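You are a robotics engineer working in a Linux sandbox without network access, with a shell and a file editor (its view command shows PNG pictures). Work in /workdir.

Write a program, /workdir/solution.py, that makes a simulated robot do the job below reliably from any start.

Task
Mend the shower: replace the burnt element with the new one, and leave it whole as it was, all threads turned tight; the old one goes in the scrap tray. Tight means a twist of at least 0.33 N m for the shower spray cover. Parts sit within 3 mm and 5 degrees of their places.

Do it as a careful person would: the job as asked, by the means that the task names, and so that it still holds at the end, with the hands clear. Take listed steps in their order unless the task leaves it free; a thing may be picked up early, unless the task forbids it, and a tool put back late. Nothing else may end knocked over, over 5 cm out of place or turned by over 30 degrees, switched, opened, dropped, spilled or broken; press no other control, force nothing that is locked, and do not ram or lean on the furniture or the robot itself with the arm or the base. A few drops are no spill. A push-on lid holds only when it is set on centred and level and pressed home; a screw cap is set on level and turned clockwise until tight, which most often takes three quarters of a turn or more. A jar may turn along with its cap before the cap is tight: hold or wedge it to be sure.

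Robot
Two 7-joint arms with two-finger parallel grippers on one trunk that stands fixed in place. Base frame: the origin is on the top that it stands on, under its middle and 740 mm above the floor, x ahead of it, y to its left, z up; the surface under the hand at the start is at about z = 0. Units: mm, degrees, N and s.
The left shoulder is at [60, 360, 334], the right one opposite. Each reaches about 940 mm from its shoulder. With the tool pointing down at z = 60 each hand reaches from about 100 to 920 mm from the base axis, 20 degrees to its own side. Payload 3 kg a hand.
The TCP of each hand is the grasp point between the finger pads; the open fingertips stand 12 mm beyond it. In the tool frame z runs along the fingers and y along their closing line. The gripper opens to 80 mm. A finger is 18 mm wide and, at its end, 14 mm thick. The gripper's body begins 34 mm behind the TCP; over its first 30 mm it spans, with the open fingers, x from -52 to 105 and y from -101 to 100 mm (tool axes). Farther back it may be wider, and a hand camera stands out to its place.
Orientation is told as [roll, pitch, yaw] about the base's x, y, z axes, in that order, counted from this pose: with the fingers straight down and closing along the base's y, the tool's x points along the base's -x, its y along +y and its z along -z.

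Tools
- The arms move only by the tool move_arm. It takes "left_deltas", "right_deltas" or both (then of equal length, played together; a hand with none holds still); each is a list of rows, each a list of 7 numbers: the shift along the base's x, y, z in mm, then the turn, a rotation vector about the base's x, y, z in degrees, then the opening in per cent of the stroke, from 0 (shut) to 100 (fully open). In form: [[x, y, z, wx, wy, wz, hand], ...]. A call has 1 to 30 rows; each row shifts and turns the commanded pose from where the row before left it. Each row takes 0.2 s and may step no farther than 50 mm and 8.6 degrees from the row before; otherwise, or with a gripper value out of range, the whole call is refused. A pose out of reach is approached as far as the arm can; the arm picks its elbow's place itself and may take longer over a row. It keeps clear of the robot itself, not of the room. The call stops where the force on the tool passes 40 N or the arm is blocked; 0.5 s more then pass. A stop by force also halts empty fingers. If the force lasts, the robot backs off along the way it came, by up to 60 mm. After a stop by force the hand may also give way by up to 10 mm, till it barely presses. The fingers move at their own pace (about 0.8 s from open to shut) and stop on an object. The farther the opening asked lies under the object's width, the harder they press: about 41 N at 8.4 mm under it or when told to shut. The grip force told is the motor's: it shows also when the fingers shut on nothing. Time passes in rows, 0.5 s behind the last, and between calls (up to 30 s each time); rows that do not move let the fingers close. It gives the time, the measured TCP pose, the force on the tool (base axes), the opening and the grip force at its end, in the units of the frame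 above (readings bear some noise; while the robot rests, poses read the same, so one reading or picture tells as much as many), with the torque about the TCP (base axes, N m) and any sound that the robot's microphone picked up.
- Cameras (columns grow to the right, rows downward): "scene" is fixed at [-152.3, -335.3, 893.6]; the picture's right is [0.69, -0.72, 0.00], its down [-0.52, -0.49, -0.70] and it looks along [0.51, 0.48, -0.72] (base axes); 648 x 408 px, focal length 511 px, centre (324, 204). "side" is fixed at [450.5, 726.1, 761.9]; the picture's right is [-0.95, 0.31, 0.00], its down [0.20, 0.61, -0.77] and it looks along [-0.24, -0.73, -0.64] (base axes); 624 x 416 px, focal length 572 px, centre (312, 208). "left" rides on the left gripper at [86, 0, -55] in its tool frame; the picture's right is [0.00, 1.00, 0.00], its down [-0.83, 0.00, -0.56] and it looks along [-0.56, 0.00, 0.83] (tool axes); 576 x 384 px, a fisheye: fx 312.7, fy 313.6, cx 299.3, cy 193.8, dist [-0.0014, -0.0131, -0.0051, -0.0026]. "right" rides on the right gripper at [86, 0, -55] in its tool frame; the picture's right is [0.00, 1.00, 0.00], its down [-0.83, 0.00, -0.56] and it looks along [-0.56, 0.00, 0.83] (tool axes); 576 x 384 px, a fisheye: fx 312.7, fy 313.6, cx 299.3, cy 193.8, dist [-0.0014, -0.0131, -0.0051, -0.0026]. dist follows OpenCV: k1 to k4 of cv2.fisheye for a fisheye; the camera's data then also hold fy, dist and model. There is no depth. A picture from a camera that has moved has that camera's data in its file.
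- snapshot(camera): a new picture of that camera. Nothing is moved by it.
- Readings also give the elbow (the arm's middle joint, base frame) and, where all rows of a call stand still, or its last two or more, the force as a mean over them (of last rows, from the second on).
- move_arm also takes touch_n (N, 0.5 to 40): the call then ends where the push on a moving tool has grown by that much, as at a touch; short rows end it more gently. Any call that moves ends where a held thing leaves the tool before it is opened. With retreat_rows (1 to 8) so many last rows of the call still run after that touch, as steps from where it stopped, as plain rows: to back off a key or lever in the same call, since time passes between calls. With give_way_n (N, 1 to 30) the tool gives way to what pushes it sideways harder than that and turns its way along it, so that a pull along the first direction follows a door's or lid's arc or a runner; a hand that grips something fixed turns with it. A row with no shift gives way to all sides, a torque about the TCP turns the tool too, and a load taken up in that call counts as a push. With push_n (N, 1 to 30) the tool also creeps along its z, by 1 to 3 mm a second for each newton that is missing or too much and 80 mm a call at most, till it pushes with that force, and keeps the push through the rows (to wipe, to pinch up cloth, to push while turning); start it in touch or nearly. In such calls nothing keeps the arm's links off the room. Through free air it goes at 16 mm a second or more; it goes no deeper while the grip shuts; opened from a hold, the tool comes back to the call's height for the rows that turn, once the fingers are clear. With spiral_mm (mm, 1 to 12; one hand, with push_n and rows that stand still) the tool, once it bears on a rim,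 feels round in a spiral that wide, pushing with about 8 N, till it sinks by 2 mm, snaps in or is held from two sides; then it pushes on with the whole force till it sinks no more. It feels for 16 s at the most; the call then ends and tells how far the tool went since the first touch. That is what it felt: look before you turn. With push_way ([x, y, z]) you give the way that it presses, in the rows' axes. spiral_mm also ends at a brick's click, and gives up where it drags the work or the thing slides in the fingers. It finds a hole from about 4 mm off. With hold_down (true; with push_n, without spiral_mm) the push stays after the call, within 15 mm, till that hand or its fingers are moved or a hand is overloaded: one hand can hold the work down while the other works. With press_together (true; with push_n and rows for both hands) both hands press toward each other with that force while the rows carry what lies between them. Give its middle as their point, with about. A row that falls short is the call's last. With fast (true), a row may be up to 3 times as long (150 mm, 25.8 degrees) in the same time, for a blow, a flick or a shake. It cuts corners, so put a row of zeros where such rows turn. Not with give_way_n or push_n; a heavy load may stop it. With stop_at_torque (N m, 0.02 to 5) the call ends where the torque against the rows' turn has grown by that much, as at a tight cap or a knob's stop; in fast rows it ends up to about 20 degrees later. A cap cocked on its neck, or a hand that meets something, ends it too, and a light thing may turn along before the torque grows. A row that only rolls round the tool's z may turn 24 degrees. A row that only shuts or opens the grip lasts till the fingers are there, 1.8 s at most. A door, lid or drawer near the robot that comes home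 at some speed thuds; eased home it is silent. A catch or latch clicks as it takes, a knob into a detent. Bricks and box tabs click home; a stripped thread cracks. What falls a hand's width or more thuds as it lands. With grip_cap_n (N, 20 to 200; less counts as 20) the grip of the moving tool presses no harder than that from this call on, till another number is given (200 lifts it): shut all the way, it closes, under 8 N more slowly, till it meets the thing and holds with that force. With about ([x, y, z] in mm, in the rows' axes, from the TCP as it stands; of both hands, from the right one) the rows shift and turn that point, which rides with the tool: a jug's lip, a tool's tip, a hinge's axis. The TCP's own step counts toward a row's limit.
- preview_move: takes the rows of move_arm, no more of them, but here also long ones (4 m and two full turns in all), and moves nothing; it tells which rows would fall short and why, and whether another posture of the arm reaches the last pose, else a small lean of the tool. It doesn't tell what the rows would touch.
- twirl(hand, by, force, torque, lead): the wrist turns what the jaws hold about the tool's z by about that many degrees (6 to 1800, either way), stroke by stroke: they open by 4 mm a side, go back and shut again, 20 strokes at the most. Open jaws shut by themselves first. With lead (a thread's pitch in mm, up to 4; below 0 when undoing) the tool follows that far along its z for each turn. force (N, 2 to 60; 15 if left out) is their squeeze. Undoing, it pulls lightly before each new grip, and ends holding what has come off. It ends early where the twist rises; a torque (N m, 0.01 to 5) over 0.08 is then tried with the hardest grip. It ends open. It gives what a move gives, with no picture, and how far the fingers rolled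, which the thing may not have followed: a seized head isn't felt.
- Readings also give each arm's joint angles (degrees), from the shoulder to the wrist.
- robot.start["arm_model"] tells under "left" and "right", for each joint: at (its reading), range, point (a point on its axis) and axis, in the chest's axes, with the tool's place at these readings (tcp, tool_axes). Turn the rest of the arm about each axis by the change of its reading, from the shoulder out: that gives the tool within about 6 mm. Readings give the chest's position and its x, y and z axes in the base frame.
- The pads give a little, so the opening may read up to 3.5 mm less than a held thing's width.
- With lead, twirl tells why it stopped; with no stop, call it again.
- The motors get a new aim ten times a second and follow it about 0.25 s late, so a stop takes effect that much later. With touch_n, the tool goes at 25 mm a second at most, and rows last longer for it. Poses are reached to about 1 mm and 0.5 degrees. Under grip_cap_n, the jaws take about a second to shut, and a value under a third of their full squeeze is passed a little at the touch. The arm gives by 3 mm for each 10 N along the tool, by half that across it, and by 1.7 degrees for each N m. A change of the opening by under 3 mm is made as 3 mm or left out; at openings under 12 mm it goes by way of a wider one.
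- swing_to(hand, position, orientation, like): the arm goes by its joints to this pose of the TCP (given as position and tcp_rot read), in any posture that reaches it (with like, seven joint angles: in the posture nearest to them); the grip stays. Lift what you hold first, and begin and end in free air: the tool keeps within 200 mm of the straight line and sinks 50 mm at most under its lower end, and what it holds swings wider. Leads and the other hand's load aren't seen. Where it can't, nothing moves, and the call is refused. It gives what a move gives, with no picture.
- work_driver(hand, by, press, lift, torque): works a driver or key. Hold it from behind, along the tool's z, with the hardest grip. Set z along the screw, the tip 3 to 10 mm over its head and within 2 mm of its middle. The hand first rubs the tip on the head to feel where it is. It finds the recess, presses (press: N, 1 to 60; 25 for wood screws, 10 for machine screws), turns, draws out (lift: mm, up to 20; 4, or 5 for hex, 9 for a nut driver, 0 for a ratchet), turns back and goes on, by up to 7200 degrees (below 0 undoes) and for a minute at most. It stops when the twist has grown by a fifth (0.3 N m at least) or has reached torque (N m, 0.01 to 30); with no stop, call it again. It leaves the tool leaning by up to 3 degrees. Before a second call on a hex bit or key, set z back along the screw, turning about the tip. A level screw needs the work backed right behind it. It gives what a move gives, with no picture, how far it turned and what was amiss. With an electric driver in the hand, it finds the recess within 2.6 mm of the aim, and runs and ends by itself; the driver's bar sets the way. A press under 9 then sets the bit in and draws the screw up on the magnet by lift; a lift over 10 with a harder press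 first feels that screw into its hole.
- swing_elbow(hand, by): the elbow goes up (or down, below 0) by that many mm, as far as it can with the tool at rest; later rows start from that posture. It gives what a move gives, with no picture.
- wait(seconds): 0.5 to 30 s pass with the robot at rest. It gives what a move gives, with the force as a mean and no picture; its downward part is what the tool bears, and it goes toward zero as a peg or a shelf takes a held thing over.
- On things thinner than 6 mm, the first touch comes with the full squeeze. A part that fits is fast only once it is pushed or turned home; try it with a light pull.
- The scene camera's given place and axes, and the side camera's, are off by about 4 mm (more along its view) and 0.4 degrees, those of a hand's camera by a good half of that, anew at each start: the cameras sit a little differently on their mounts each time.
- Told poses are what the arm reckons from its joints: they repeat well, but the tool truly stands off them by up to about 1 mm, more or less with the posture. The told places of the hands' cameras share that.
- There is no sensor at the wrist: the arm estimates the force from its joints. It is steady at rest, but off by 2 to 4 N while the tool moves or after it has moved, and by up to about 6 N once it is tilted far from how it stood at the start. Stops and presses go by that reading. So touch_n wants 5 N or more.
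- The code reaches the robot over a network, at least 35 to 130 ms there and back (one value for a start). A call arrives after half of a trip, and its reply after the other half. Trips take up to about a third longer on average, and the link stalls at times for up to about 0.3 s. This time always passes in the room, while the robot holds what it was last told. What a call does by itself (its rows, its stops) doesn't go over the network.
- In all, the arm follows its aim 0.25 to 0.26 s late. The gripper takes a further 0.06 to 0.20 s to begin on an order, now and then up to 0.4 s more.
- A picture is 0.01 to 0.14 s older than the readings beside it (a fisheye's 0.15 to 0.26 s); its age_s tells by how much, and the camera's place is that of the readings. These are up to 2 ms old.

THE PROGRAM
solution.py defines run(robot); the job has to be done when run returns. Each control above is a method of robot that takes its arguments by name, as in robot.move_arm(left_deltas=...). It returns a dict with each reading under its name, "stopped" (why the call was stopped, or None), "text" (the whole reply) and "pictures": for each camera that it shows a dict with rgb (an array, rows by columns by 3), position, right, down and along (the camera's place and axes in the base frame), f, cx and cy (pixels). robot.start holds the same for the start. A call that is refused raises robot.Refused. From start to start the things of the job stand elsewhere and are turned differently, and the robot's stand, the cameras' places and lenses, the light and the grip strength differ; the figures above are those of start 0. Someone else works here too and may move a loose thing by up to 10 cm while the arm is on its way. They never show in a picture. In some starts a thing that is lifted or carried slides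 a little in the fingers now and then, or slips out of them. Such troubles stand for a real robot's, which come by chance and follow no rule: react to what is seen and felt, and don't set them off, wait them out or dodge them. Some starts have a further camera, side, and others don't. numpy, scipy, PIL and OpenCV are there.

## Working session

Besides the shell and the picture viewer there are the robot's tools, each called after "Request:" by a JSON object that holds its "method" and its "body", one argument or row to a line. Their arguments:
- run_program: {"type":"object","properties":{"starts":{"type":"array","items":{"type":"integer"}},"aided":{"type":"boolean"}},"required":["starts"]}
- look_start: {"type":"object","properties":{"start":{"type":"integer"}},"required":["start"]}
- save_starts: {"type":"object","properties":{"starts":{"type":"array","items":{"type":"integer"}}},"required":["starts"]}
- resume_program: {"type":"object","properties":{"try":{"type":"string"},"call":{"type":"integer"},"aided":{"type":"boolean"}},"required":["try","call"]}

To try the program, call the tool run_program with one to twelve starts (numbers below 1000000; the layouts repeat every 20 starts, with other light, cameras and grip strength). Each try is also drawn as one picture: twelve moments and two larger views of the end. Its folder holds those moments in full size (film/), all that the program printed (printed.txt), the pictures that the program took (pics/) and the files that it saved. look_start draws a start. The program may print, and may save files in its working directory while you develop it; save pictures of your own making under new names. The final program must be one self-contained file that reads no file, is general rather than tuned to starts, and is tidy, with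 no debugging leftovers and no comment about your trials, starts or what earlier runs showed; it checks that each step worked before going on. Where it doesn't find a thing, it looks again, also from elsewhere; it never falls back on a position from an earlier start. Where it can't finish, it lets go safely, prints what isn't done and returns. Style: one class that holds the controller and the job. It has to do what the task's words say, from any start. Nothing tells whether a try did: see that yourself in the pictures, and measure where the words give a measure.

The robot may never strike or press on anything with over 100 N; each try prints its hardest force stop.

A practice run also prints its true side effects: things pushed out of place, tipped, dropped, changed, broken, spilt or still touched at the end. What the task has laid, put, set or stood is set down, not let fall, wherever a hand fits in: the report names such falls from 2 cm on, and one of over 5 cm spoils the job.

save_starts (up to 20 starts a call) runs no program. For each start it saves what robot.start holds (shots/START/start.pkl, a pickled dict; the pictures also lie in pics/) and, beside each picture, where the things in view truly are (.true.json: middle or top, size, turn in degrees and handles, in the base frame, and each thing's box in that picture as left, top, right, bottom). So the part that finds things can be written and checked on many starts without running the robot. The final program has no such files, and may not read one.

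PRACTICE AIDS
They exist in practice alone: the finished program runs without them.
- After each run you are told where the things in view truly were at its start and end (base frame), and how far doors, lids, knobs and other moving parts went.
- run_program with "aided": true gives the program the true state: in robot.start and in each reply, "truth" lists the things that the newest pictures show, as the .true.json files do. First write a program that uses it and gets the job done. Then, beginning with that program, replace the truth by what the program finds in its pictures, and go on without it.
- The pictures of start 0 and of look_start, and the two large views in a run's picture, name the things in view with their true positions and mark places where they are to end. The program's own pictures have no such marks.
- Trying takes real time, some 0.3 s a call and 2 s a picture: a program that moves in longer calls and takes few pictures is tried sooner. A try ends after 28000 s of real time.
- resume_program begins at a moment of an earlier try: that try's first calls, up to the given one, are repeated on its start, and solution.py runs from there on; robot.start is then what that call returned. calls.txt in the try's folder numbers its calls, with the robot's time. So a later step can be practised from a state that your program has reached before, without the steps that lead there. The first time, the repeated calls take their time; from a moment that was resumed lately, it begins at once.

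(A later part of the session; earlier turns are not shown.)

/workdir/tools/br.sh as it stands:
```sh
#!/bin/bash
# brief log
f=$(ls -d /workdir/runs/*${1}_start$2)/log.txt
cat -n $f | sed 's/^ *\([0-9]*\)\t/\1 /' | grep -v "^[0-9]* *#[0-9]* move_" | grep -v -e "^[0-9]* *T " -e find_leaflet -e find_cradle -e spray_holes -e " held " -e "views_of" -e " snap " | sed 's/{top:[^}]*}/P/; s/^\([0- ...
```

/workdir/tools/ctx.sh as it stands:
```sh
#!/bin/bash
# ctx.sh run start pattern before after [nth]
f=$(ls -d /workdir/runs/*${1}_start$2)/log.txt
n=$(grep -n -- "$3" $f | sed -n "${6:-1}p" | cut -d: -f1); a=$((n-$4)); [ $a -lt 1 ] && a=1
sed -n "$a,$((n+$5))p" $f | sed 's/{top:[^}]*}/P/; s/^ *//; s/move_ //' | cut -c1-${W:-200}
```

Request:
{"method": "run_program", "body": {
  "starts": [42,45,46,47,50,52,53,54,55,56,57,40],
  "aided": true
}}

```text
start 42: the program ran to its end; ended at 740 s after 467 calls; force stops 0; side effects: none; picture: runs/029_start42/film.png
truly, at the start (base frame, mm): new element middle [202.0, -95.0, 12.0], turned 136.0 degrees; shower spray cover middle [275.0, 0.0, 121.0], turned -90.0 degrees; scrap top [260.0, 185.0, 4.0], turned -90.0 degrees; electric shower leaflet middle [553.0, -60.0, 133.0], turned -107.0 degrees
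truly, at the end (base frame, mm): shower strainer middle [275.0, 1.0, 138.0], turned -91.0 degrees; new element middle [275.0, 0.0, 110.0], turned -88.0 degrees; shower spray cover middle [275.0, 0.0, 121.0], turned -30.0 degrees; burnt element middle [274.0, 181.0, 16.0], turned -69.0 degrees; scrap top [260.0, 185.0, 4.0], turned -90.0 degrees
The shower is mended.
t 739.7 calls 467

start 45: the program ran to its end; ended at 800 s after 496 calls; force stops 0; side effects: none; picture: runs/029_start45/film.png
truly, at the start (base frame, mm): new element middle [279.0, 14.0, 11.0], turned 90.0 degrees; shower spray cover middle [275.0, -100.0, 121.0], turned -90.0 degrees; scrap top [260.0, 85.0, 4.0], turned -90.0 degrees; electric shower leaflet middle [577.0, -41.0, 133.0], turned -70.0 degrees
truly, at the end (base frame, mm): new element middle [275.0, -100.0, 110.0], turned 88.0 degrees; shower spray cover middle [275.0, -100.0, 121.0], turned -62.0 degrees; burnt element middle [259.0, 82.0, 16.0], turned -75.0 degrees; scrap top [252.0, 92.0, 4.0], turned -91.0 degrees
The shower is mended.
t 799.6 calls 496

start 46: the program ran to its end; ended at 660 s after 429 calls; force stops 1, the hardest at 40 N; side effects: none; picture: runs/029_start46/film.png
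truly, at the start (base frame, mm): new element middle [227.0, -140.0, 19.0], turned -117.0 degrees; shower spray cover middle [275.0, 100.0, 121.0], turned -90.0 degrees; scrap top [260.0, 285.0, 4.0], turned -90.0 degrees; electric shower leaflet middle [631.0, 231.0, 133.0], turned -97.0 degrees; scrap tray middle [260.0, 285.0, 15.0], turned -90.0 degrees
truly, at the end (base frame, mm): shower strainer middle [275.0, 99.0, 138.0], turned -89.0 degrees; new element middle [275.0, 100.0, 110.0], turned -87.0 degrees; shower spray cover middle [275.0, 100.0, 121.0], turned -59.0 degrees; burnt element middle [265.0, 313.0, 16.0], turned 159.0 degrees; scrap top [260.0, 285.0, 4.0], turned -90.0 degrees
The shower is mended.
t 660.2 calls 429

start 47: the program ran to its end; ended at 945 s after 396 calls; force stops 0; side effects: none; picture: runs/029_start47/film.png
truly, at the start (base frame, mm): new element middle [242.0, 114.0, 11.0], turned 90.0 degrees; shower spray cover middle [275.0, 0.0, 121.0], turned -90.0 degrees; scrap top [260.0, 185.0, 4.0], turned -90.0 degrees; electric shower leaflet middle [566.0, -8.0, 133.0], turned -89.0 degrees
truly, at the end (base frame, mm): red shower seal middle [541.0, -360.0, 28.0], turned -149.0 degrees; shower strainer middle [439.0, -318.0, 6.0], turned -144.0 degrees; new element middle [245.0, 105.0, 11.0], turned 75.0 degrees; blue heating chamber middle [541.0, -360.0, 28.0], turned -149.0 degrees; shower spray cover middle [500.0, -480.0, 34.0], turned 107.0 degrees; burnt element middle [282.0, 201.0, 16.0], turned 95.0 degrees; scrap top [278.0, 177.0, 4.0], turned -104.0 degrees
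Setback: the new element is no longer where it was seen
Setback: something is in the way of the new element
Setback: something is in the way of the new element
Setback: something is in the way of the new element
Setback: something is in the way of the new element
Setback: something is in the way of the new element
Not done: plug in the new element; put back the chamber with its seal; put back the strainer; screw on the cover.
t 944.8 calls 396

start 50: the program ran to its end; ended at 727 s after 473 calls; force stops 0; side effects: none; picture: runs/029_start50/film.png
truly, at the start (base frame, mm): new element middle [239.0, -138.0, 12.0], turned -59.0 degrees; shower spray cover middle [225.0, 50.0, 121.0], turned -90.0 degrees; scrap top [210.0, 235.0, 4.0], turned -90.0 degrees; electric shower leaflet middle [470.0, -28.0, 133.0], turned -105.0 degrees
truly, at the end (base frame, mm): shower strainer middle [226.0, 50.0, 138.0], turned -90.0 degrees; new element middle [225.0, 50.0, 110.0], turned -90.0 degrees; shower spray cover middle [225.0, 50.0, 121.0], turned -30.0 degrees; burnt element middle [218.0, 248.0, 16.0], turned -59.0 degrees; scrap top [210.0, 235.0, 4.0], turned -90.0 degrees
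The shower is mended.
t 727.1 calls 473

start 52: the program ran to its end; ended at 678 s after 428 calls; force stops 0; side effects: none; picture: runs/029_start52/film.png
truly, at the start (base frame, mm): new element middle [56.0, -147.0, 12.0], turned -57.0 degrees; shower spray cover middle [175.0, 0.0, 121.0], turned -90.0 degrees; scrap top [160.0, 185.0, 4.0], turned -90.0 degrees; electric shower leaflet middle [514.0, -91.0, 133.0], turned -98.0 degrees
truly, at the end (base frame, mm): red shower seal middle [291.0, 83.0, 27.0], turned -135.0 degrees; shower strainer middle [332.0, 103.0, 6.0], turned -97.0 degrees; new element middle [56.0, -147.0, 12.0], turned -57.0 degrees; blue heating chamber middle [281.0, 91.0, 26.0], turned -141.0 degrees; shower spray cover middle [480.0, -480.0, 34.0], turned 76.0 degrees; burnt element middle [166.0, 199.0, 16.0], turned -82.0 degrees; scrap top [160.0, 185.0, 4.0], turned -90.0 degrees
Setback: the chamber was not found standing
Setback: something is in the way of the new element
Setback: something is in the way of the new element
Setback: something is in the way of the new element
Setback: something is in the way of the new element
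Setback: something is in the way of the new element
Setback: something is in the way of the new element
Not done: plug in the new element; put back the chamber with its seal; put back the strainer; screw on the cover.
t 677.7 calls 428

start 53: the program ran to its end; ended at 2975 s after 1160 calls; force stops 0; side effects: none; picture: runs/029_start53/film.png
truly, at the start (base frame, mm): new element middle [348.0, -38.0, 12.0], turned 109.0 degrees; shower spray cover middle [275.0, 100.0, 121.0], turned -90.0 degrees; scrap top [260.0, 285.0, 4.0], turned -90.0 degrees; electric shower leaflet middle [541.0, 50.0, 133.0], turned -108.0 degrees
truly, at the end (base frame, mm): red shower seal middle [541.0, -359.0, 28.0], turned -155.0 degrees; shower strainer middle [437.0, -297.0, 6.0], turned -146.0 degrees; new element middle [158.0, -2.0, 11.0], turned 130.0 degrees; blue heating chamber middle [541.0, -359.0, 28.0], turned -155.0 degrees; shower spray cover middle [480.0, -480.0, 34.0], turned 82.0 degrees; burnt element middle [264.0, 307.0, 16.0], turned 158.0 degrees; scrap top [260.0, 285.0, 4.0], turned -90.0 degrees
Setback: the new element could not be laid ready for passing
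Setback: the new element could not be laid ready for passing
Setback: the new element could not be laid ready for passing
Setback: the new element could not be laid ready for passing
Setback: the new element could not be laid ready for passing
Setback: the new element could not be laid ready for passing
Not done: plug in the new element; put back the chamber with its seal; put back the strainer; screw on the cover.
t 2974.5 calls 1160

start 54: the program ran to its end; ended at 761 s after 474 calls; force stops 0; side effects: none; picture: runs/029_start54/film.png
truly, at the start (base frame, mm): new element middle [128.0, -46.0, 12.0], turned 137.0 degrees; shower spray cover middle [225.0, -50.0, 121.0], turned -90.0 degrees; scrap top [210.0, 135.0, 4.0], turned -90.0 degrees; electric shower leaflet middle [507.0, 57.0, 133.0], turned -108.0 degrees
truly, at the end (base frame, mm): shower spray cover middle [225.0, -50.0, 121.0], turned -32.0 degrees; burnt element middle [213.0, 136.0, 16.0], turned 108.0 degrees; scrap top [210.0, 135.0, 4.0], turned -90.0 degrees
The shower is mended.
t 760.9 calls 474

start 55: the program ran to its end; ended at 785 s after 502 calls; force stops 1, the hardest at 40 N; side effects: none; picture: runs/029_start55/film.png
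truly, at the start (base frame, mm): new element middle [169.0, -82.0, 12.0], turned 48.0 degrees; shower spray cover middle [275.0, -50.0, 121.0], turned -90.0 degrees; scrap top [260.0, 135.0, 4.0], turned -90.0 degrees; electric shower leaflet middle [512.0, -117.0, 133.0], turned -97.0 degrees
truly, at the end (base frame, mm): new element middle [275.0, -50.0, 110.0], turned -89.0 degrees; shower spray cover middle [275.0, -50.0, 121.0], turned -33.0 degrees; burnt element middle [264.0, 139.0, 16.0], turned -71.0 degrees; scrap top [260.0, 135.0, 4.0], turned -90.0 degrees
Setback: the chamber is no longer where it was seen
The shower is mended.
t 784.6 calls 502

start 56: the program ran to its end; ended at 632 s after 448 calls; force stops 1, the hardest at 40 N; side effects: none; picture: runs/029_start56/film.png
truly, at the start (base frame, mm): new element middle [306.0, -141.0, 12.0], turned 10.0 degrees; shower spray cover middle [275.0, 0.0, 121.0], turned -90.0 degrees; scrap top [260.0, 185.0, 4.0], turned -90.0 degrees; electric shower leaflet middle [541.0, 107.0, 133.0], turned -97.0 degrees
truly, at the end (base frame, mm): shower strainer middle [275.0, 0.0, 138.0], turned -90.0 degrees; new element middle [275.0, 0.0, 110.0], turned -89.0 degrees; blue heating chamber middle [275.0, 0.0, 113.0], turned -90.0 degrees; shower spray cover middle [275.0, 0.0, 121.0], turned -35.0 degrees; burnt element middle [264.0, 188.0, 16.0], turned 113.0 degrees; scrap top [260.0, 185.0, 4.0], turned -90.0 degrees
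Setback: the strainer is no longer where it was seen
The shower is mended.
t 632.0 calls 448

start 57: the program ran to its end; ended at 1400 s after 770 calls; force stops 0; side effects: none; picture: runs/029_start57/film.png
truly, at the start (base frame, mm): new element middle [350.0, -152.0, 21.0], turned 48.0 degrees; shower spray cover middle [275.0, -200.0, 121.0], turned -90.0 degrees; scrap top [260.0, -15.0, 4.0], turned -90.0 degrees; electric shower leaflet middle [598.0, -330.0, 133.0], turned -109.0 degrees
truly, at the end (base frame, mm): new element middle [275.0, -200.0, 110.0], turned -92.0 degrees; shower spray cover middle [275.0, -200.0, 121.0], turned 170.0 degrees; burnt element middle [266.0, 20.0, 15.0], turned 57.0 degrees; scrap top [260.0, -15.0, 4.0], turned -90.0 degrees; electric shower leaflet middle [598.0, -330.0, 133.0], turned -109.0 degrees
Setback: the cover's holes could not be measured
Setback: the new element is no longer where it was seen
Setback: something is in the way of the new element
Setback: something is in the way of the new element
Setback: something is in the way of the new element
Setback: the new element is no longer where it was seen
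The shower is mended.
t 1399.8 calls 770

start 40: the program ran to its end; ended at 702 s after 469 calls; force stops 0; side effects: pe burnt was dropped, not set down; picture: runs/029_start40/film.png
truly, at the start (base frame, mm): new element middle [339.0, -185.0, 12.0], turned 160.0 degrees; shower spray cover middle [275.0, 0.0, 121.0], turned -90.0 degrees; scrap top [260.0, 185.0, 4.0], turned -90.0 degrees; electric shower leaflet middle [489.0, -133.0, 133.0], turned -104.0 degrees
truly, at the end (base frame, mm): red shower seal middle [275.0, 0.0, 113.0], turned -90.0 degrees; shower strainer middle [275.0, 0.0, 138.0], turned -90.0 degrees; new element middle [275.0, 0.0, 110.0], turned -90.0 degrees; blue heating chamber middle [275.0, 0.0, 113.0], turned -90.0 degrees; shower spray cover middle [275.0, 0.0, 121.0], turned -33.0 degrees; burnt element middle [247.0, 153.0, 16.0], turned -73.0 degrees; scrap top [259.0, 185.0, 4.0], turned -91.0 degrees
Setback: the burnt element slipped out of the right hand
The shower is mended.
t 701.5 calls 469
```

```bash
cd /workdir; du -sh runs/029_start40; for s in 40; do W=220 tools/ctx.sh 029 $s "slipped" 45 3; done
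```

```text
15M	runs/029_start40
#126 r n3  t188 [380.4,119.6,48.1] [-0.2,0.3,101.5] F[-0.82,-0.45,1.68] w42.3 g26.7 J[31,35,24,119,-27,31,-26] 
#127 r n3  t189 [380.5,119.6,47.6] [-0.1,0.2,101.5] F[-0.54,-0.72,3.57] w42.3 g26.5 J[31,35,24,119,-27,31,-27] 
#128 r n3  t191 [380.6,119.7,47.6] [-0.1,0.2,101.6] F[-1.09,-1.94,7.31] w42.3 g27.0 J[31,36,24,119,-27,31,-27] 
press -> (5.62, False)
#129 r n1  t191 [380.5,119.7,47.6] [-0.1,0.2,101.5] F[-0.8,-0.5,2.8] w42.3 g26.6 J[31,35,24,119,-27,31,-26] 
touch_down -> 47.60
#130 r n2  t193 [380.5,119.7,47.6] [-0.1,0.2,101.5] F[-0.67,-0.43,2.17] w80.0 g0.2 J[31,36,24,119,-27,31,-26] 
#131 r n3  t194 [380.4,119.1,77.1] [-0.2,0.2,101.5] F[2.7,-1.6,0.4] w80.0 g0.1 J[30,32,26,120,-25,33,-28] 
locate_part(chamber)
views_of(right, [380.5 119.7 55.0], 150, slant=20)
#133 r n1  t195 [380.3,119.5,92.1] [-0.2,0.2,101.6] F[1.4,-0.5,1.1] w80.0 g0.0 J[29,30,27,120,-24,35,-29] 
#134 r n2  t196 [373.4,151.9,138.2] [0.1,1.8,101.4] F[1.5,-0.5,0.1] w80.0 g0.0 J[31,28,29,114,-21,44,-29] 
#135 r n1  t196 [373.6,151.7,137.8] [0.0,1.8,101.5] F[1.39,-0.51,0.35] w80.0 g0.0 J[31,28,29,115,-21,44,-29] 
#136 snap right
T red seal [381,120,28] y-93 t0; strainer [421,201,6] y-92 t0; new element [339,-185,12] y160 t90; blue heating chamber [381,120,28] y-93 t0; spray cover [482,-521,34] y103 t0; burnt element [275,0,110] y-90 t0; scrap tr
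views_of -> (<view>)
find_standing(<view>, P, [380.5 119.7])
outline ([381.3 119.2], 0.67)
find_standing -> [381.3 119.2]
locate_part -> [381.3 119.2]
attempt -> True
attempt(<bound method _wrap.<locals>.g of <<run_path>.ShowerRepair object at 0x7f1d6c3f1400>>, 6)
scrap_old_element()
reach_round(burnt element)
over_shower(151.20, None)
#137 r n6  t198 [275.6,-0.1,165.9] [-0.2,0.1,103.8] F[1.5,0.1,2.6] w47.5 g0.0 J[22,-5,38,152,6,32,-49] 
#138 r n1  t199 [275.9,0.4,151.7] [-0.1,0.3,103.7] F[1.2,-1.9,2.6] w47.5 g0.0 J[21,-2,38,152,3,30,-46] 
approach(right, [275.3 -0.51 125.2])
#139 r n7 touch_n=9 t201 [275.6,0.5,125.5] [-0.1,0.3,103.8] F[-0.1,-1.4,4.1] w47.5 g0.1 J[21,3,38,153,-5,25,-41] 
approach -> True
#140 r n1  t202 [275.7,-0.5,125.7] [-0.1,0.3,103.8] F[1.0,-0.9,3.7] w47.5 g0.0 J[21,3,38,153,-5,25,-41] 
lift_off(burnt element)
hold_from_above(burnt element)
grip(right, 22, 25)
#141 r n3 grip_cap_n=25 t204 [275.5,-0.5,125.4] [0.0,0.3,103.8] F[0.78,-0.98,3.83] w22.3 g23.6 J[21,3,38,153,-5,25,-41] {'heard': 'pop'}
grip -> True
#142 r n5  t206 [275.0,-0.6,152.5] [0.0,0.3,103.8] F[0.7,-1.8,1.2] w22.3 g23.1 J[21,-3,38,153,3,30,-47] 
held new element [339.0, -185.0, 12.0] t90
held burnt element [275.0, 0.0, 137.0] t0
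put_down(right)
locate_tray(right)
views_of(right, [259.9 183.9 0.00], 240)
#144 r n8  t208 [274.2,200.3,155.2] [0.9,18.2,87.3] F[0.9,-1.5,2.7] w0.0 g25.6 J[43,35,32,99,-23,71,-3] {'stopped': 'stopped in row 7 (right hand): the held thing left the tool; the commanded pose is now the measured one
held new element [339.0, -185.0, 12.0] t90
held burnt element [247.0, 152.0, 16.0] t90
!! RuntimeError: the burnt element slipped out of the right hand
!! RuntimeError: the burnt element slipped out of the right hand
!! RuntimeError: the burnt element slipped out of the right hand
!! RuntimeError: the burnt element slipped out of the right hand
```

```bash
cd /workdir && W=200 tools/br.sh 029 53 | sed -n '/plug_in_element/,$p' | grep -v "outline\|find_pair" | head -70
```

```text
404   plug_in_element()
405    sits(new element) -> False
406    socket_yaw()
414    socket_yaw -> 90.02
415    pick_for_passing(new element)
416     locate_element(left, new element)
424      find_lying((<view>), pale, [343.6 -27.6 11.5], reach=100)
435      find_lying -> ([346.1 -34.3 11.9], [0.32 -0.95 0.02], 0.47)
442      find_lying((<view>, <view>), pale, [346.1 -34.3 11.5])
453      find_lying -> ([346.2 -34.1 11.5], [0.31 -0.95 0.00], 0.64)
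454     locate_element -> ([346.2 -34.1 11.5], [0.31 -0.95 0.00])
455     pick_element(left, new element, [346.2 -34.1 11.5], [0.31 -0.95 0.00], True)
456      element_grips (left, [346.2 -34.1 11.5], [0.31 -0.95 0.00], True) n0 
457     pick_element -> False
458     pick_anyhow(new element, ([346.2 -34.1 11.5], [0.31 -0.95 0.00]))
459      element_grips (left, [346.2 -34.1 11.5], [0.31 -0.95 0.00], False) n12 {pose:([345.4 -35.6 19.7], R(120;5,-7)),opening:45.94,width:20,depth:8.33,cost:5.00,room:17.20,strain:0.79}
460      element_grips (right, [346.2 -34.1 11.5], [0.31 -0.95 0.00], False) n12 {pose:([345.0 -34.8 19.9], R(118;5,-8)),opening:45.32,width:20,depth:8.56,cost:2.41,room:16.78,strain:0}
461      locate_element(right, new element)
470       find_lying((<view>), pale, [346.2 -34.1 11.5], reach=100)
481       find_lying -> ([347.3 -35.2 11.5], [0.31 -0.95 0.00], 0.49)
488       find_lying((<view>, <view>), pale, [347.3 -35.2 11.5])
499       find_lying -> ([347.2 -35.1 11.6], [0.30 -0.95 0.00], 0.68)
500      locate_element -> ([347.2 -35.1 11.6], [0.30 -0.95 0.00])
501      pick_element(right, new element, [347.2 -35.1 11.6], [0.30 -0.95 0.00], False)
502       element_grips (right, [347.2 -35.1 11.6], [0.30 -0.95 0.00], False) n12 {pose:([346.2 -35.5 19.0], R(120;3,-7)),opening:46.32,width:20,depth:7.52,cost:2.87,room:16.32,strain:0}
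508       approach(right, [346.2 -35.5 19.0])
510       approach -> True
512       grip(right, 20, 30)
514       grip -> True
518      pick_element -> True
519     pick_anyhow -> right
520     put_down(right)
521      lay_down(right, [160.0 0.00 1.00])
522       set_down(right, <126>, 37.80)
532        touch_down(right, 19.31, 11.31)
533         approach(right, [160.0 0.00 22.3], step=3)
537         approach -> True
538         press(right, 13.31, 4.50)
551         press -> (6.94, False)
555        touch_down -> 19.60
558     locate_element(left, new element)
567      find_lying((<view>), pale, [161.8 0.30 11.5], reach=100)
578      find_lying -> ([158.8 3.6 11.3], [-0.76 -0.65 0.00], 0.74)
585      find_lying((<view>, <view>), pale, [158.8 3.6 11.5])
596      find_lying -> ([159.1 3.6 11.5], [-0.77 -0.64 0.00], 0.84)
597     locate_element -> ([159.1 3.6 11.5], [-0.77 -0.64 0.00])
598     pick_element(left, new element, [159.1 3.6 11.5], [-0.77 -0.64 0.00], True)
599      element_grips (left, [159.1 3.6 11.5], [-0.77 -0.64 0.00], True) n0 
600     pick_element -> False
601     pick_anyhow(new element, ([159.1 3.6 11.5], [-0.77 -0.64 0.00]))
602      element_grips (left, [159.1 3.6 11.5], [-0.77 -0.64 0.00], False) n12 {pose:([157.2 1.76 18.1], R(-149;10,-10)),opening:44.81,width:20,depth:6.77,cost:1.77,room:18.00,strain:0}
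603      element_grips (right, [159.1 3.6 11.5], [-0.77 -0.64 0.00], False) n12 {pose:([159.1 3.6 16.0], R(40;-0,0)),opening:42.03,width:20,depth:4.50,cost:-1.25,room:25.87,strain:0}
604      locate_element(right, new element)
612       find_lying((<view>), pale, [159.1 3.6 11.5], reach=100)
623       find_lying -> ([159.7 3.6 11.6], [-0.76 -0.65 0.00], 0.80)
630       find_lying((<view>, <view>), pale, [159.7 3.6 11.5])
641       find_lying -> ([159.9 3.6 11.5], [-0.76 -0.65 0.00], 0.80)
642      locate_element -> ([159.9 3.6 11.5], [-0.76 -0.65 0.00])
643      pick_element(right, new element, [159.9 3.6 11.5], [-0.76 -0.65 0.00], False)
644       element_grips (right, [159.9 3.6 11.5], [-0.76 -0.65 0.00], False) n12 {pose:([159.9 3.6 16.0], R(40;-0,0)),opening:42.03,width:20,depth:4.50,cost:-1.25,room:25.18,strain:0}
649       approach(right, [159.9 3.6 16.0])
651       approach -> True
652       grip(right, 20, 30)
654       grip -> True
658      pick_element -> True
659     pick_anyhow -> right
660     put_down(right)
661      lay_down(right, [160.0 0.00 1.00])
662       set_down(right, <126>, 37.40)
666        touch_down(right, 16.00, 8.00)
```

```bash
cd /workdir && W=210 tools/br.sh 029 52 | sed -n '/take_off(strainer/,$p' | grep -v "outline\|find_pair\|press\|approach\|touch_down" | head -90
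```

```text
217   take_off(strainer)
218    reach_round(strainer)
219     over_shower(172.00, None)
225    lift_off(strainer)
226     hold_from_above(strainer)
227      grip(right, 49, 25)
229      grip -> True
231    park(strainer)
232     set_down(right, <34>, 80)
250    locate_part(strainer)
258     find_standing(<view>, P, [340.6 100.5])
260     find_standing -> [340.5 100.7]
261    locate_part -> [340.5 100.7]
262  attempt -> True
263  attempt(<function ShowerRepair.mend.<locals>.<lambda> at 0x7f180fa68220>, 6)
264   take_off(chamber)
265    reach_round(chamber)
266     over_shower(158.50, None)
275    lift_off(chamber)
276     hold_from_above(chamber)
277      grip(right, 43.50, 30)
279      grip -> True
281    park(chamber)
282     set_down(right, <39>, 80)
300    locate_part(chamber)
308     find_standing(<view>, P, [400.6 -540.1])
316     loose_things((<view>), blue, 22, 38.50) -> ([557.9 -485.1 38.5])
323     find_standing(<view>, P, [557.9 -485.1 38.5])
331     loose_things((<view>), blue, 22, 38.50) -> ([576.1 -494.9 38.5])
338     find_standing(<view>, P, [576.1 -494.9 38.5])
347     loose_things((<view>), blue, 22, 38.50) -> ([217.2 -125.8 38.5], [313.5 -114.2 38.5])
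354     find_standing(<view>, P, [217.2 -125.8 38.5])
362     find_standing(<view>, P, [313.5 -114.2 38.5])
370     loose_things((<view>), blue, 22, 38.50) -> ([200.5 250.0 38.5], [437.5 256.8 38.5], [313.0 226.0 38.5])
377     find_standing(<view>, P, [200.5 250.0 38.5])
385     find_standing(<view>, P, [437.5 256.8 38.5])
393     find_standing(<view>, P, [313.0 226.0 38.5])
401     loose_things((<view>), blue, 22, 38.50) -> ([367.5 -214.1 38.5])
408     find_standing(<view>, P, [367.5 -214.1 38.5])
416     loose_things((<view>), blue, 22, 38.50) -> ([404.6 316.2 38.5], [477.1 238.6 38.5])
423     find_standing(<view>, P, [404.6 316.2 38.5])
431     find_standing(<view>, P, [477.1 238.6 38.5])
433     !! RuntimeError: the chamber was not found standing
434    !! RuntimeError: the chamber was not found standing
435   withdraw()
442   take_off(chamber)
443    locate_part(chamber)
450     find_standing(<view>, P, [400.6 -540.1])
458     loose_things((<view>), blue, 22, 38.50) -> ()
465     loose_things((<view>), blue, 22, 38.50) -> ()
472     loose_things((<view>), blue, 22, 38.50) -> ([270.1 100.3 38.5])
479     find_standing(<view>, P, [270.1 100.3 38.5])
481     find_standing -> [269.9 95.8]
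482    locate_part -> [269.9 95.8]
483  attempt -> True
484  attempt(<bound method _wrap.<locals>.g of <<run_path>.ShowerRepair object at 0x7f1810885400>>, 6)
485   scrap_old_element()
486    reach_round(burnt element)
487     over_shower(151.50, None)
496    lift_off(burnt element)
497     hold_from_above(burnt element)
498      grip(right, 22, 25)
500      grip -> True
504    put_down(right)
505     locate_tray(right)
516      find_board((<view>), red, (50, 60), 28) -> ([159.9 185.9], 0)
517     locate_tray -> <view>
518     lay_down(right, ([159.9 185.9 0.00]), 4)
519      set_down(right, <126>, 43.00)
555    scrapped()
556     locate_tray(right)
564      find_board((<view>), red, (50, 60), 28) -> ([159.9 185.9], 0)
565     locate_tray -> <view>
566    scrapped -> True
567  attempt -> True
568  attempt(<bound method _wrap.<locals>.g of <<run_path>.ShowerRepair object at 0x7f1810885400>>, 6)
569   plug_in_element()
570    sits(new element) -> False
571    socket_yaw()
579    socket_yaw -> 90.32
580    pick_for_passing(new element)
581     locate_element(left, new element)
590      find_lying((<view>), pale, [59.0 -154.7 11.5], reach=100)
601      find_lying -> ([57.8 -149.6 11.5], [-0.55 0.84 -0.00], 0.48)
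608      find_lying((<view>, <view>), pale, [57.8 -149.6 11.5])
619      find_lying -> ([58.3 -149.2 11.5], [-0.55 0.83 0.00], 0.64)
620     locate_element -> ([58.3 -149.2 11.5], [-0.55 0.83 0.00])
621     pick_element(left, new element, [58.3 -149.2 11.5], [-0.55 0.83 0.00], True)
622      element_grips (left, [58.3 -149.2 11.5], [-0.55 0.83 0.00], True) n4 {pose:([50.7 -141.7 17.6], R(-56;11,-17)),opening:33.00,width:20,depth:6.50,cost:37.68,room:9.59,strain:0}
631      !! RuntimeError: something is in the way of the new element
```

View /workdir/runs/029_start52/film.png

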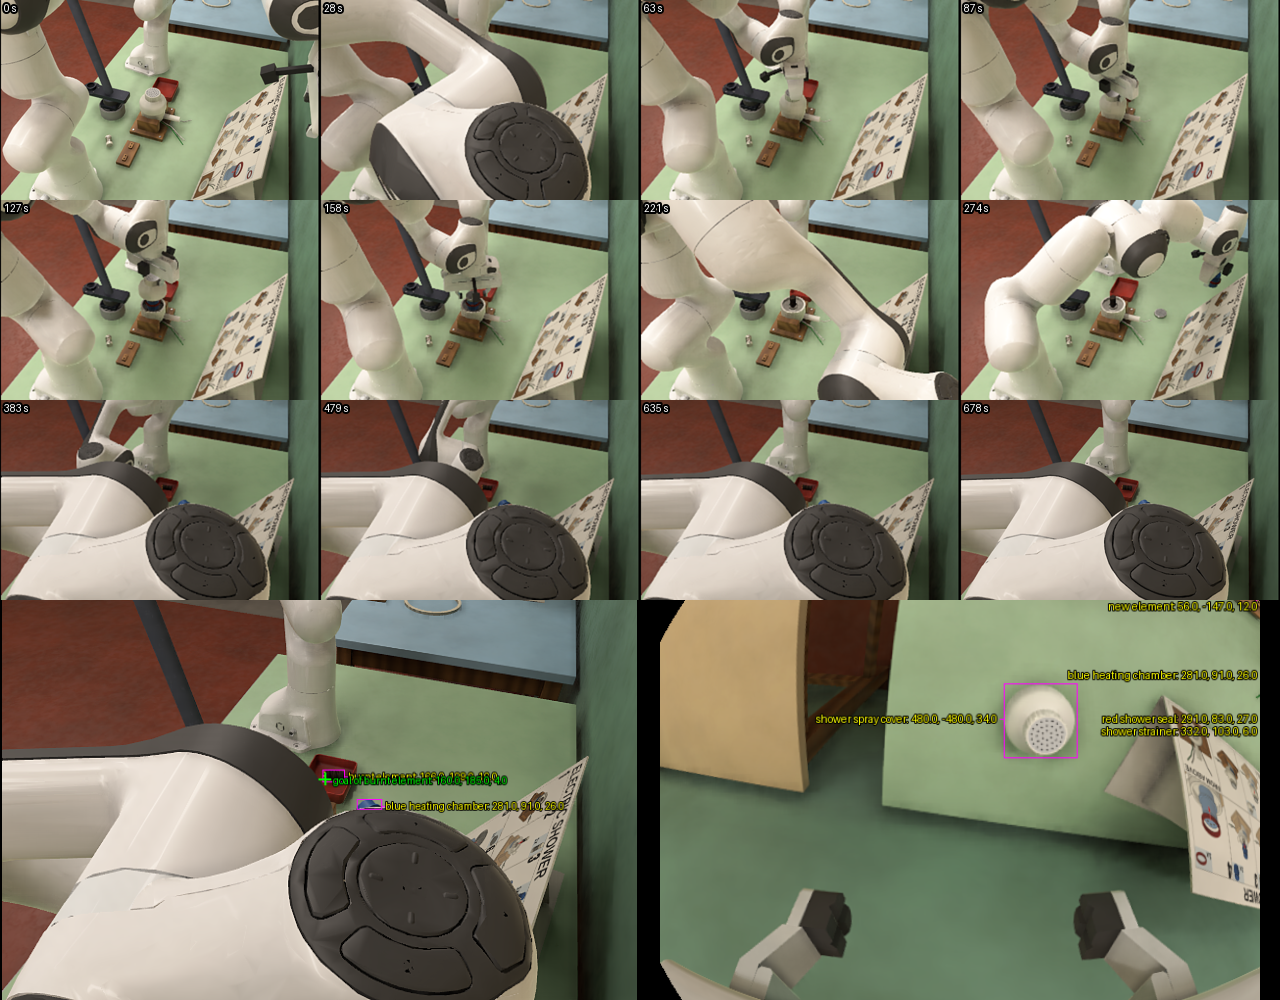

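```bash
cd /workdir && sed -n '276,345p' runs/029_start52/log.txt | sed 's/^ *//; s/move_ //' | cut -c1-250; sed -n '621,632p' runs/029_start52/log.txt | sed 's/^ *//; s/move_ //' | cut -c1-330
```

```text
hold_from_above(chamber)
grip(right, 43.50, 30)
#122 r n3 grip_cap_n=30 t189 [174.4,0.8,131.6] [0.4,0.2,117.2] F[0.0,0.91,2.83] w43.4 g30.8 J[42,-5,32,160,7,25,-50] {'heard': 'pop'}
grip -> True
#123 r n11  t192 [174.2,1.0,196.1] [0.4,0.2,117.2] F[1.8,-0.5,-0.8] w43.4 g31.2 J[45,-17,29,158,14,38,-55] 
park(chamber)
set_down(right, <39>, 80)
#125 r n1  t193 [174.3,0.9,204.4] [0.4,0.2,117.2] F[0.4,0.4,-0.7] w43.4 g31.1 J[46,-19,29,158,14,40,-55] 
#126 r n20  t198 [399.3,-540.0,141.6] [-0.2,0.0,17.3] F[0.6,-0.2,-0.7] w43.4 g32.0 J[-13,-6,-16,159,-4,26,-42] 
#127 r n2  t199 [400.3,-539.7,71.3] [-0.2,0.0,17.4] F[1.1,0.2,0.1] w43.4 g31.0 J[-12,9,-13,158,9,13,-51] 
touch_down(right, 47.00, 39.00)
approach(right, [400.0 -540.0 50.0], step=3)
#128 r n8 touch_n=9 t201 [400.7,-540.2,49.3] [-0.2,0.0,17.4] F[-1.3,-1.3,1.5] w43.4 g30.6 J[-15,14,-10,157,13,9,-55] 
approach -> True
press(right, 41.00, 4.50)
#129 r n3  t202 [400.6,-540.3,49.4] [-0.2,0.0,17.4] F[-1.36,-1.29,1.43] w43.4 g30.9 J[-15,14,-10,157,13,9,-55] 
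#130 r n3  t204 [400.3,-539.9,48.0] [-0.2,0.0,17.4] F[-0.48,-0.71,1.97] w43.4 g30.6 J[-15,14,-9,157,13,9,-55] 
#131 r n3  t205 [400.4,-540.1,46.9] [-0.2,0.0,17.4] F[0.76,-1.01,2.02] w43.4 g31.0 J[-16,14,-9,157,14,9,-55] 
#132 r n3  t206 [400.6,-540.2,46.8] [0.0,0.1,17.4] F[0.16,-0.88,7.43] w43.4 g31.3 J[-16,14,-9,157,14,9,-55] 
press -> (6.00, False)
#133 r n1  t207 [400.6,-540.1,46.8] [-0.1,0.0,17.4] F[0.4,-0.9,5.0] w43.4 g31.8 J[-16,14,-9,157,14,9,-55] 
touch_down -> 46.80
#134 r n2  t208 [400.7,-540.2,46.7] [0.0,0.1,17.4] F[0.31,-0.45,3.21] w80.0 g0.1 J[-16,14,-9,157,14,9,-55] 
#135 r n3  t210 [400.9,-539.9,75.8] [-0.1,0.0,17.4] F[-0.8,0.5,-0.3] w80.0 g0.1 J[-12,8,-14,158,8,14,-51] 
locate_part(chamber)
views_of(right, [400.6 -540.1 55.0], 150, slant=20)
#137 r n1  t211 [400.9,-540.4,92.0] [-0.1,0.1,17.4] F[-0.3,-0.8,-1.6] w80.0 g0.1 J[-11,5,-16,159,4,17,-48] 
#138 r n3  t212 [431.3,-530.8,138.3] [-0.2,1.8,17.3] F[0.6,-0.6,-0.7] w80.0 g0.1 J[-9,-1,-16,154,-4,28,-39] 
#139 r n1  t213 [431.2,-530.9,138.0] [-0.2,1.8,17.3] F[0.49,-0.59,-0.56] w80.0 g0.0 J[-9,-1,-16,154,-3,28,-39] 
#140 snap right
T red seal [426,-515,120] y170 t2; new element [56,-147,12] y-57 t90; blue heating chamber [425,-514,119] y170 t2; spray cover [480,-480,34] y76 t0
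views_of -> (<view>)
find_standing(<view>, {top:140,below:133,height:55,depth:8,width:43.50,grip:30,push:36,look:blue,rings:((31, 22), (55, 22))}, [400.6 -540.1])
outline ([388.6 -552.1], 0.00)
views_of(right, [400.6 -540.1 0.00], 240)
#142 r n3  t215 [457.6,-522.5,157.3] [0.1,22.1,17.2] F[-1.5,-1.1,-1.9] w80.0 g0.0 J[-6,6,-12,137,-14,56,-26] 
#143 r n1  t215 [457.5,-522.5,157.2] [0.2,22.1,17.2] F[-1.73,-1.11,-1.8] w80.0 g0.0 J[-6,6,-12,138,-14,56,-26] 
#144 snap right
T red seal [446,-509,140] y168 t22; new element [56,-147,12] y-57 t90; blue heating chamber [445,-508,140] y168 t22; spray cover [480,-480,34] y76 t0
views_of -> (<view>)
loose_things((<view>), blue, 22, 38.50) -> ([557.9 -485.1 38.5])
views_of(right, [557.9 -485.1 55.0], 150, slant=20)
#146 r n5  t218 [589.5,-475.3,138.4] [0.1,2.1,17.1] F[0.4,-0.6,0.5] w80.0 g0.0 J[-6,17,-6,128,2,37,-30] 
#147 r n1  t218 [589.3,-475.3,138.1] [0.1,2.0,17.1] F[0.49,-0.89,-0.07] w80.0 g0.0 J[-6,17,-6,128,2,37,-30] 
#148 snap right
T red seal [584,-459,120] y170 t2; new element [56,-147,12] y-57 t90; blue heating chamber [583,-459,119] y170 t2; spray cover [480,-480,34] y76 t0
views_of -> (<view>)
find_standing(<view>, {top:140,below:133,height:55,depth:8,width:43.50,grip:30,push:36,look:blue,rings:((31, 22), (55, 22))}, [557.9 -485.1 38.5])
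outline ([545.9 -497.1], 0.00)
views_of(right, [400.6 -540.1 0.00], 330)
#150 r n6  t221 [456.8,-522.6,246.7] [-0.4,21.5,17.3] F[0.6,1.1,-0.9] w80.0 g0.1 J[-6,-4,-11,134,-14,68,-27] 
#151 r n1  t222 [457.2,-522.6,246.7] [-0.3,21.7,17.3] F[0.76,1.15,-0.75] w80.0 g0.1 J[-6,-4,-11,134,-14,68,-27] 
#152 snap right
T red seal [446,-508,229] y169 t22; strainer [341,100,6] y-103 t0; new element [56,-147,12] y-57 t90; blue heating chamber [444,-508,229] y169 t22; spray cover [480,-480,34] y76 t0
views_of -> (<view>)
loose_things((<view>), blue, 22, 38.50) -> ([576.1 -494.9 38.5])
views_of(right, [576.1 -494.9 55.0], 150, slant=20)
#154 r n6  t224 [607.6,-485.0,137.9] [0.2,2.6,17.3] F[-0.3,-1.3,1.2] w80.0 g0.0 J[-6,20,-7,123,2,40,-31] 
#155 r n1  t225 [607.3,-484.7,138.0] [0.1,2.5,17.3] F[-0.58,-1.62,0.51] w80.0 g0.1 J[-6,20,-7,123,2,39,-31] 
#156 snap right
T red seal [602,-469,120] y170 t3; new element [56,-147,12] y-57 t90; blue heating chamber [600,-468,119] y170 t3; spray cover [480,-480,34] y76 t0
views_of -> (<view>)
find_standing(<view>, {top:140,below:133,height:55,depth:8,width:43.50,grip:30,push:36,look:blue,rings:((31, 22), (55, 22))}, [576.1 -494.9 38.5])
outline ([564.1 -506.9], 0.00)
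views_of(right, [134.8 -168.9 0.00], 400)
#158 r n2  t227 [607.0,-484.7,224.2] [0.1,2.4,17.3] F[1.0,0.4,-1.4] w80.0 g0.1 J[-6,11,-7,121,0,50,-30] 
#159 r n23  t232 [190.7,-151.2,316.7] [-0.1,21.8,17.1] F[2.2,-1.6,1.3] w80.0 g0.2 J[29,-46,18,157,20,88,18] 
#160 r n1  t233 [191.5,-151.2,316.5] [-0.1,21.9,17.1] F[1.28,-1.54,0.35] w80.0 g0.0 J[29,-45,18,157,20,88,18] 
#161 snap right
T red seal [180,-137,299] y169 t22; new element [56,-147,12] y-57 t90; blue heating chamber [179,-137,299] y168 t22; spray cover [480,-480,34] y76 t0; burnt element [175,0,110] y-90 t0
pick_element(left, new element, [58.3 -149.2 11.5], [-0.55 0.83 0.00], True)
element_grips (left, [58.3 -149.2 11.5], [-0.55 0.83 0.00], True) n4 {pose:([50.7 -141.7 17.6], R(-56;11,-17)),opening:33.00,width:20,depth:6.50,cost:37.68,room:9.59,strain:0}
#278 l n12  t386 [42.5,-147.4,73.2] [20.1,0.3,-56.4] F[1.2,-0.1,0.2] w33.0 g0.0 J[53,34,43,122,-48,57,73] 
#279 l n1  t387 [42.4,-147.1,42.7] [20.1,0.4,-56.5] F[0.8,-0.2,-0.8] w33.0 g0.0 J[56,38,40,121,-51,55,76] 
#280 l n1  t388 [43.0,-148.1,44.0] [20.1,0.3,-56.5] F[0.5,-0.2,-1.6] w33.0 g0.2 J[55,38,40,121,-51,55,75] 
#281 l n1  t388 [42.6,-147.1,43.5] [20.1,0.3,-56.5] F[1.8,0.1,-1.3] w33.0 g0.0 J[55,38,40,122,-51,55,75] 
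approach(left, [50.7 -141.7 17.6])
#282 l n8 touch_n=9 t391 [49.0,-141.9,22.5] [20.0,0.3,-56.5] F[-0.2,0.4,1.3] w32.9 g0.0 J[53,42,42,121,-56,55,78] {'stopped': "stopped in row 8 (left hand): the force on the tool changed by as much as was asked; the commanded pose now lies on the row's line,as far along as the tool got",'stopped in row 8 (left hand)': "the force
#283 l n2 touch_n=9 t392 [48.6,-142.3,22.4] [20.0,0.3,-56.6] F[-0.6,0.5,0.7] w32.9 g0.0 J[53,42,41,121,-56,55,78] {'stopped': "stopped in row 2 (left hand): the force on the tool changed by as much as was asked; the commanded pose now lies on the row's line,as far along as the tool got",'stopped in row 2 (left hand)': "the force
approach -> False
!! RuntimeError: something is in the way of the new element
!! RuntimeError: something is in the way of the new element
```

```bash
cd /workdir && sed -n '385,475p' runs/029_start52/log.txt | sed 's/^ *//; s/move_ //' | grep "^#[0-9]* r\|^T " | sed 's/^T.*\(blue heating chamber[^;]*\).*/  T \1/' | cut -c1-170
```

```text
#183 r n4  t253 [343.4,235.1,137.7] [0.0,1.8,17.1] F[0.2,-0.2,-0.3] w80.0 g0.0 J[42,36,26,100,-18,49,58] 
#184 r n1  t253 [343.9,235.5,137.8] [-0.1,2.0,17.2] F[0.11,-0.23,-0.33] w80.0 g0.1 J[41,36,26,100,-18,49,58] 
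  T blue heating chamber [338,252,119] y170 t2
#187 r n20  t259 [360.7,-281.1,316.0] [0.5,21.7,17.5] F[0.7,1.6,-1.1] w80.0 g0.0 J[0,-28,13,146,4,83,-8] 
#188 r n1  t260 [361.0,-281.1,315.9] [0.5,21.8,17.5] F[0.64,1.19,-1.21] w80.0 g0.1 J[0,-28,13,146,4,83,-8] 
  T blue heating chamber [348,-266,299] y169 t22
#191 r n6  t262 [398.7,-205.0,138.1] [-0.4,2.6,17.0] F[0.1,-0.6,2.1] w80.0 g0.0 J[3,-6,22,160,5,29,4] 
#192 r n1  t263 [398.8,-205.0,138.3] [-0.3,2.4,17.1] F[0.08,-0.27,2.34] w80.0 g0.0 J[3,-6,22,160,5,29,4] 
  T blue heating chamber [392,-189,119] y170 t3
#195 r n18  t268 [359.3,278.9,316.1] [0.1,21.6,-22.9] F[1.1,-2.0,-2.2] w80.0 g0.0 J[37,35,31,78,5,73,85] 
#196 r n1  t268 [359.4,278.5,316.0] [0.3,21.7,-22.8] F[0.02,-2.59,-1.65] w80.0 g0.0 J[37,34,31,78,5,72,85] 
  T blue heating chamber [360,298,299] y128 t22
#199 r n6  t271 [435.3,303.6,137.0] [0.0,2.3,-22.7] F[0.2,0.0,0.0] w80.0 g0.1 J[48,54,19,67,-15,62,89] 
#200 r n1  t272 [435.4,303.6,137.4] [0.0,2.2,-22.7] F[0.49,-0.23,-0.47] w80.0 g0.0 J[48,54,19,67,-15,62,89] 
  T blue heating chamber [441,320,119] y130 t2
#203 r n4  t274 [506.6,225.8,138.9] [0.1,2.3,-22.7] F[-0.4,0.1,0.5] w80.0 g0.0 J[39,48,19,77,-14,58,82] 
#204 r n1  t275 [507.0,225.5,138.7] [0.0,2.2,-22.7] F[0.0,-0.3,0.22] w80.0 g0.2 J[39,48,19,77,-14,58,82] 
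  T blue heating chamber [513,242,120] y130 t2
#207 r n2  t278 [507.0,225.6,138.7] [0.0,2.2,-22.7] F[0.04,-0.27,0.24] w80.0 g0.0 J[39,48,19,77,-14,58,82] 
#208 r n3  t279 [507.4,226.0,165.7] [0.0,2.2,-22.7] F[-0.3,-2.0,-0.6] w80.0 g0.1 J[38,46,19,76,-13,60,81] 
#210 r n2  t281 [507.6,225.4,233.3] [0.0,2.3,-22.7] F[0.8,-0.1,-0.6] w80.0 g0.0 J[38,42,20,74,-12,67,81] 
#211 r n30  t287 [482.6,-550.5,373.6] [0.1,-0.2,7.0] F[1.2,2.0,1.1] w80.0 g0.1 J[-18,-16,-6,130,-2,66,-30] {'heard': 'thud'}
#212 r n3  t289 [429.5,-590.3,393.9] [0.1,-0.3,9.7] F[2.4,0.1,0.6] w80.0 g0.0 J[-22,-22,-9,132,-3,69,-39] 
#214 r n8  t291 [433.8,-534.4,138.1] [0.0,2.1,10.0] F[1.9,-1.0,-0.2] w80.0 g0.0 J[-19,0,-6,153,-2,29,-33] 
#215 r n1  t292 [433.7,-534.8,138.1] [-0.1,2.0,9.8] F[1.5,-0.97,0.37] w80.0 g0.0 J[-19,0,-6,153,-2,29,-32] 
T new element [56,-147,12] y-57 t90; spray cover [480,-480,34] y76 t0
#218 r n3  t294 [458.4,-529.5,157.2] [-0.2,22.1,9.6] F[0.2,-0.7,0.0] w80.0 g0.0 J[-15,7,-4,136,-12,57,-21] 
#219 r n1  t294 [458.4,-529.5,157.3] [-0.2,22.0,9.6] F[-0.24,-0.9,-0.03] w80.0 g0.1 J[-15,7,-4,136,-12,57,-21] 
T new element [56,-147,12] y-57 t90; spray cover [480,-480,34] y76 t0
#222 r n3  t296 [459.3,-530.8,246.7] [0.2,21.8,9.8] F[-0.5,-0.6,-1.8] w80.0 g0.1 J[-15,-2,-4,132,-11,70,-23] 
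#223 r n1  t297 [459.2,-530.8,246.2] [0.2,21.9,9.8] F[-0.59,-0.5,-1.79] w80.0 g0.1 J[-15,-2,-4,132,-11,70,-23] 
  T blue heating chamber [281,91,26] y-141 t92
#226 r n19  t302 [193.9,-158.8,316.6] [0.0,22.1,9.7] F[1.8,-1.5,-0.1] w80.0 g0.0 J[19,-49,24,158,26,91,17] 
#227 r n1  t303 [193.5,-158.7,316.6] [0.0,22.2,9.7] F[1.42,-1.9,-0.48] w80.0 g0.1 J[19,-49,24,158,26,91,17] 
  T blue heating chamber [281,91,26] y-141 t92
#230 r n10  t307 [303.7,105.3,137.3] [-0.1,2.1,9.7] F[1.2,0.3,0.8] w80.0 g0.0 J[18,20,43,131,-20,37,66] 
#231 r n1  t309 [302.3,106.0,137.5] [-0.1,2.1,9.6] F[1.22,-0.01,0.65] w80.0 g0.0 J[18,20,43,131,-20,37,66] 
```

```bash
cd /workdir && cat tools/show.py; python3 tools/show.py 029 52 2 1 140 144
```

```text
# show.py run start cols scale n1 n2 ... [c]
exec(open('/workdir/tools/replay.py').read())
run, start, cols, sc = sys.argv[1], sys.argv[2], int(sys.argv[3]), float(sys.argv[4])
st = snaps(rundir(run, start)); cl = 'c' in sys.argv[5:]
ims, labs = [], []
for n in [int(a) for a in sys.argv[5:] if a != 'c']:
    v = view_of(st[n])
    for im in [bgr(v)] + ([classes(unhid(v))] if cl else []):
        ims.append(cv2.resize(im, None, fx=sc, fy=sc, interpolation=cv2.INTER_AREA if sc < 1 else cv2.INTER_CUBIC)); labs.append(f'{n} {st[n]["stack"][1:3]}')
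cv2.imwrite('/workdir/v/show.png', montage(ims, cols, labs))
```

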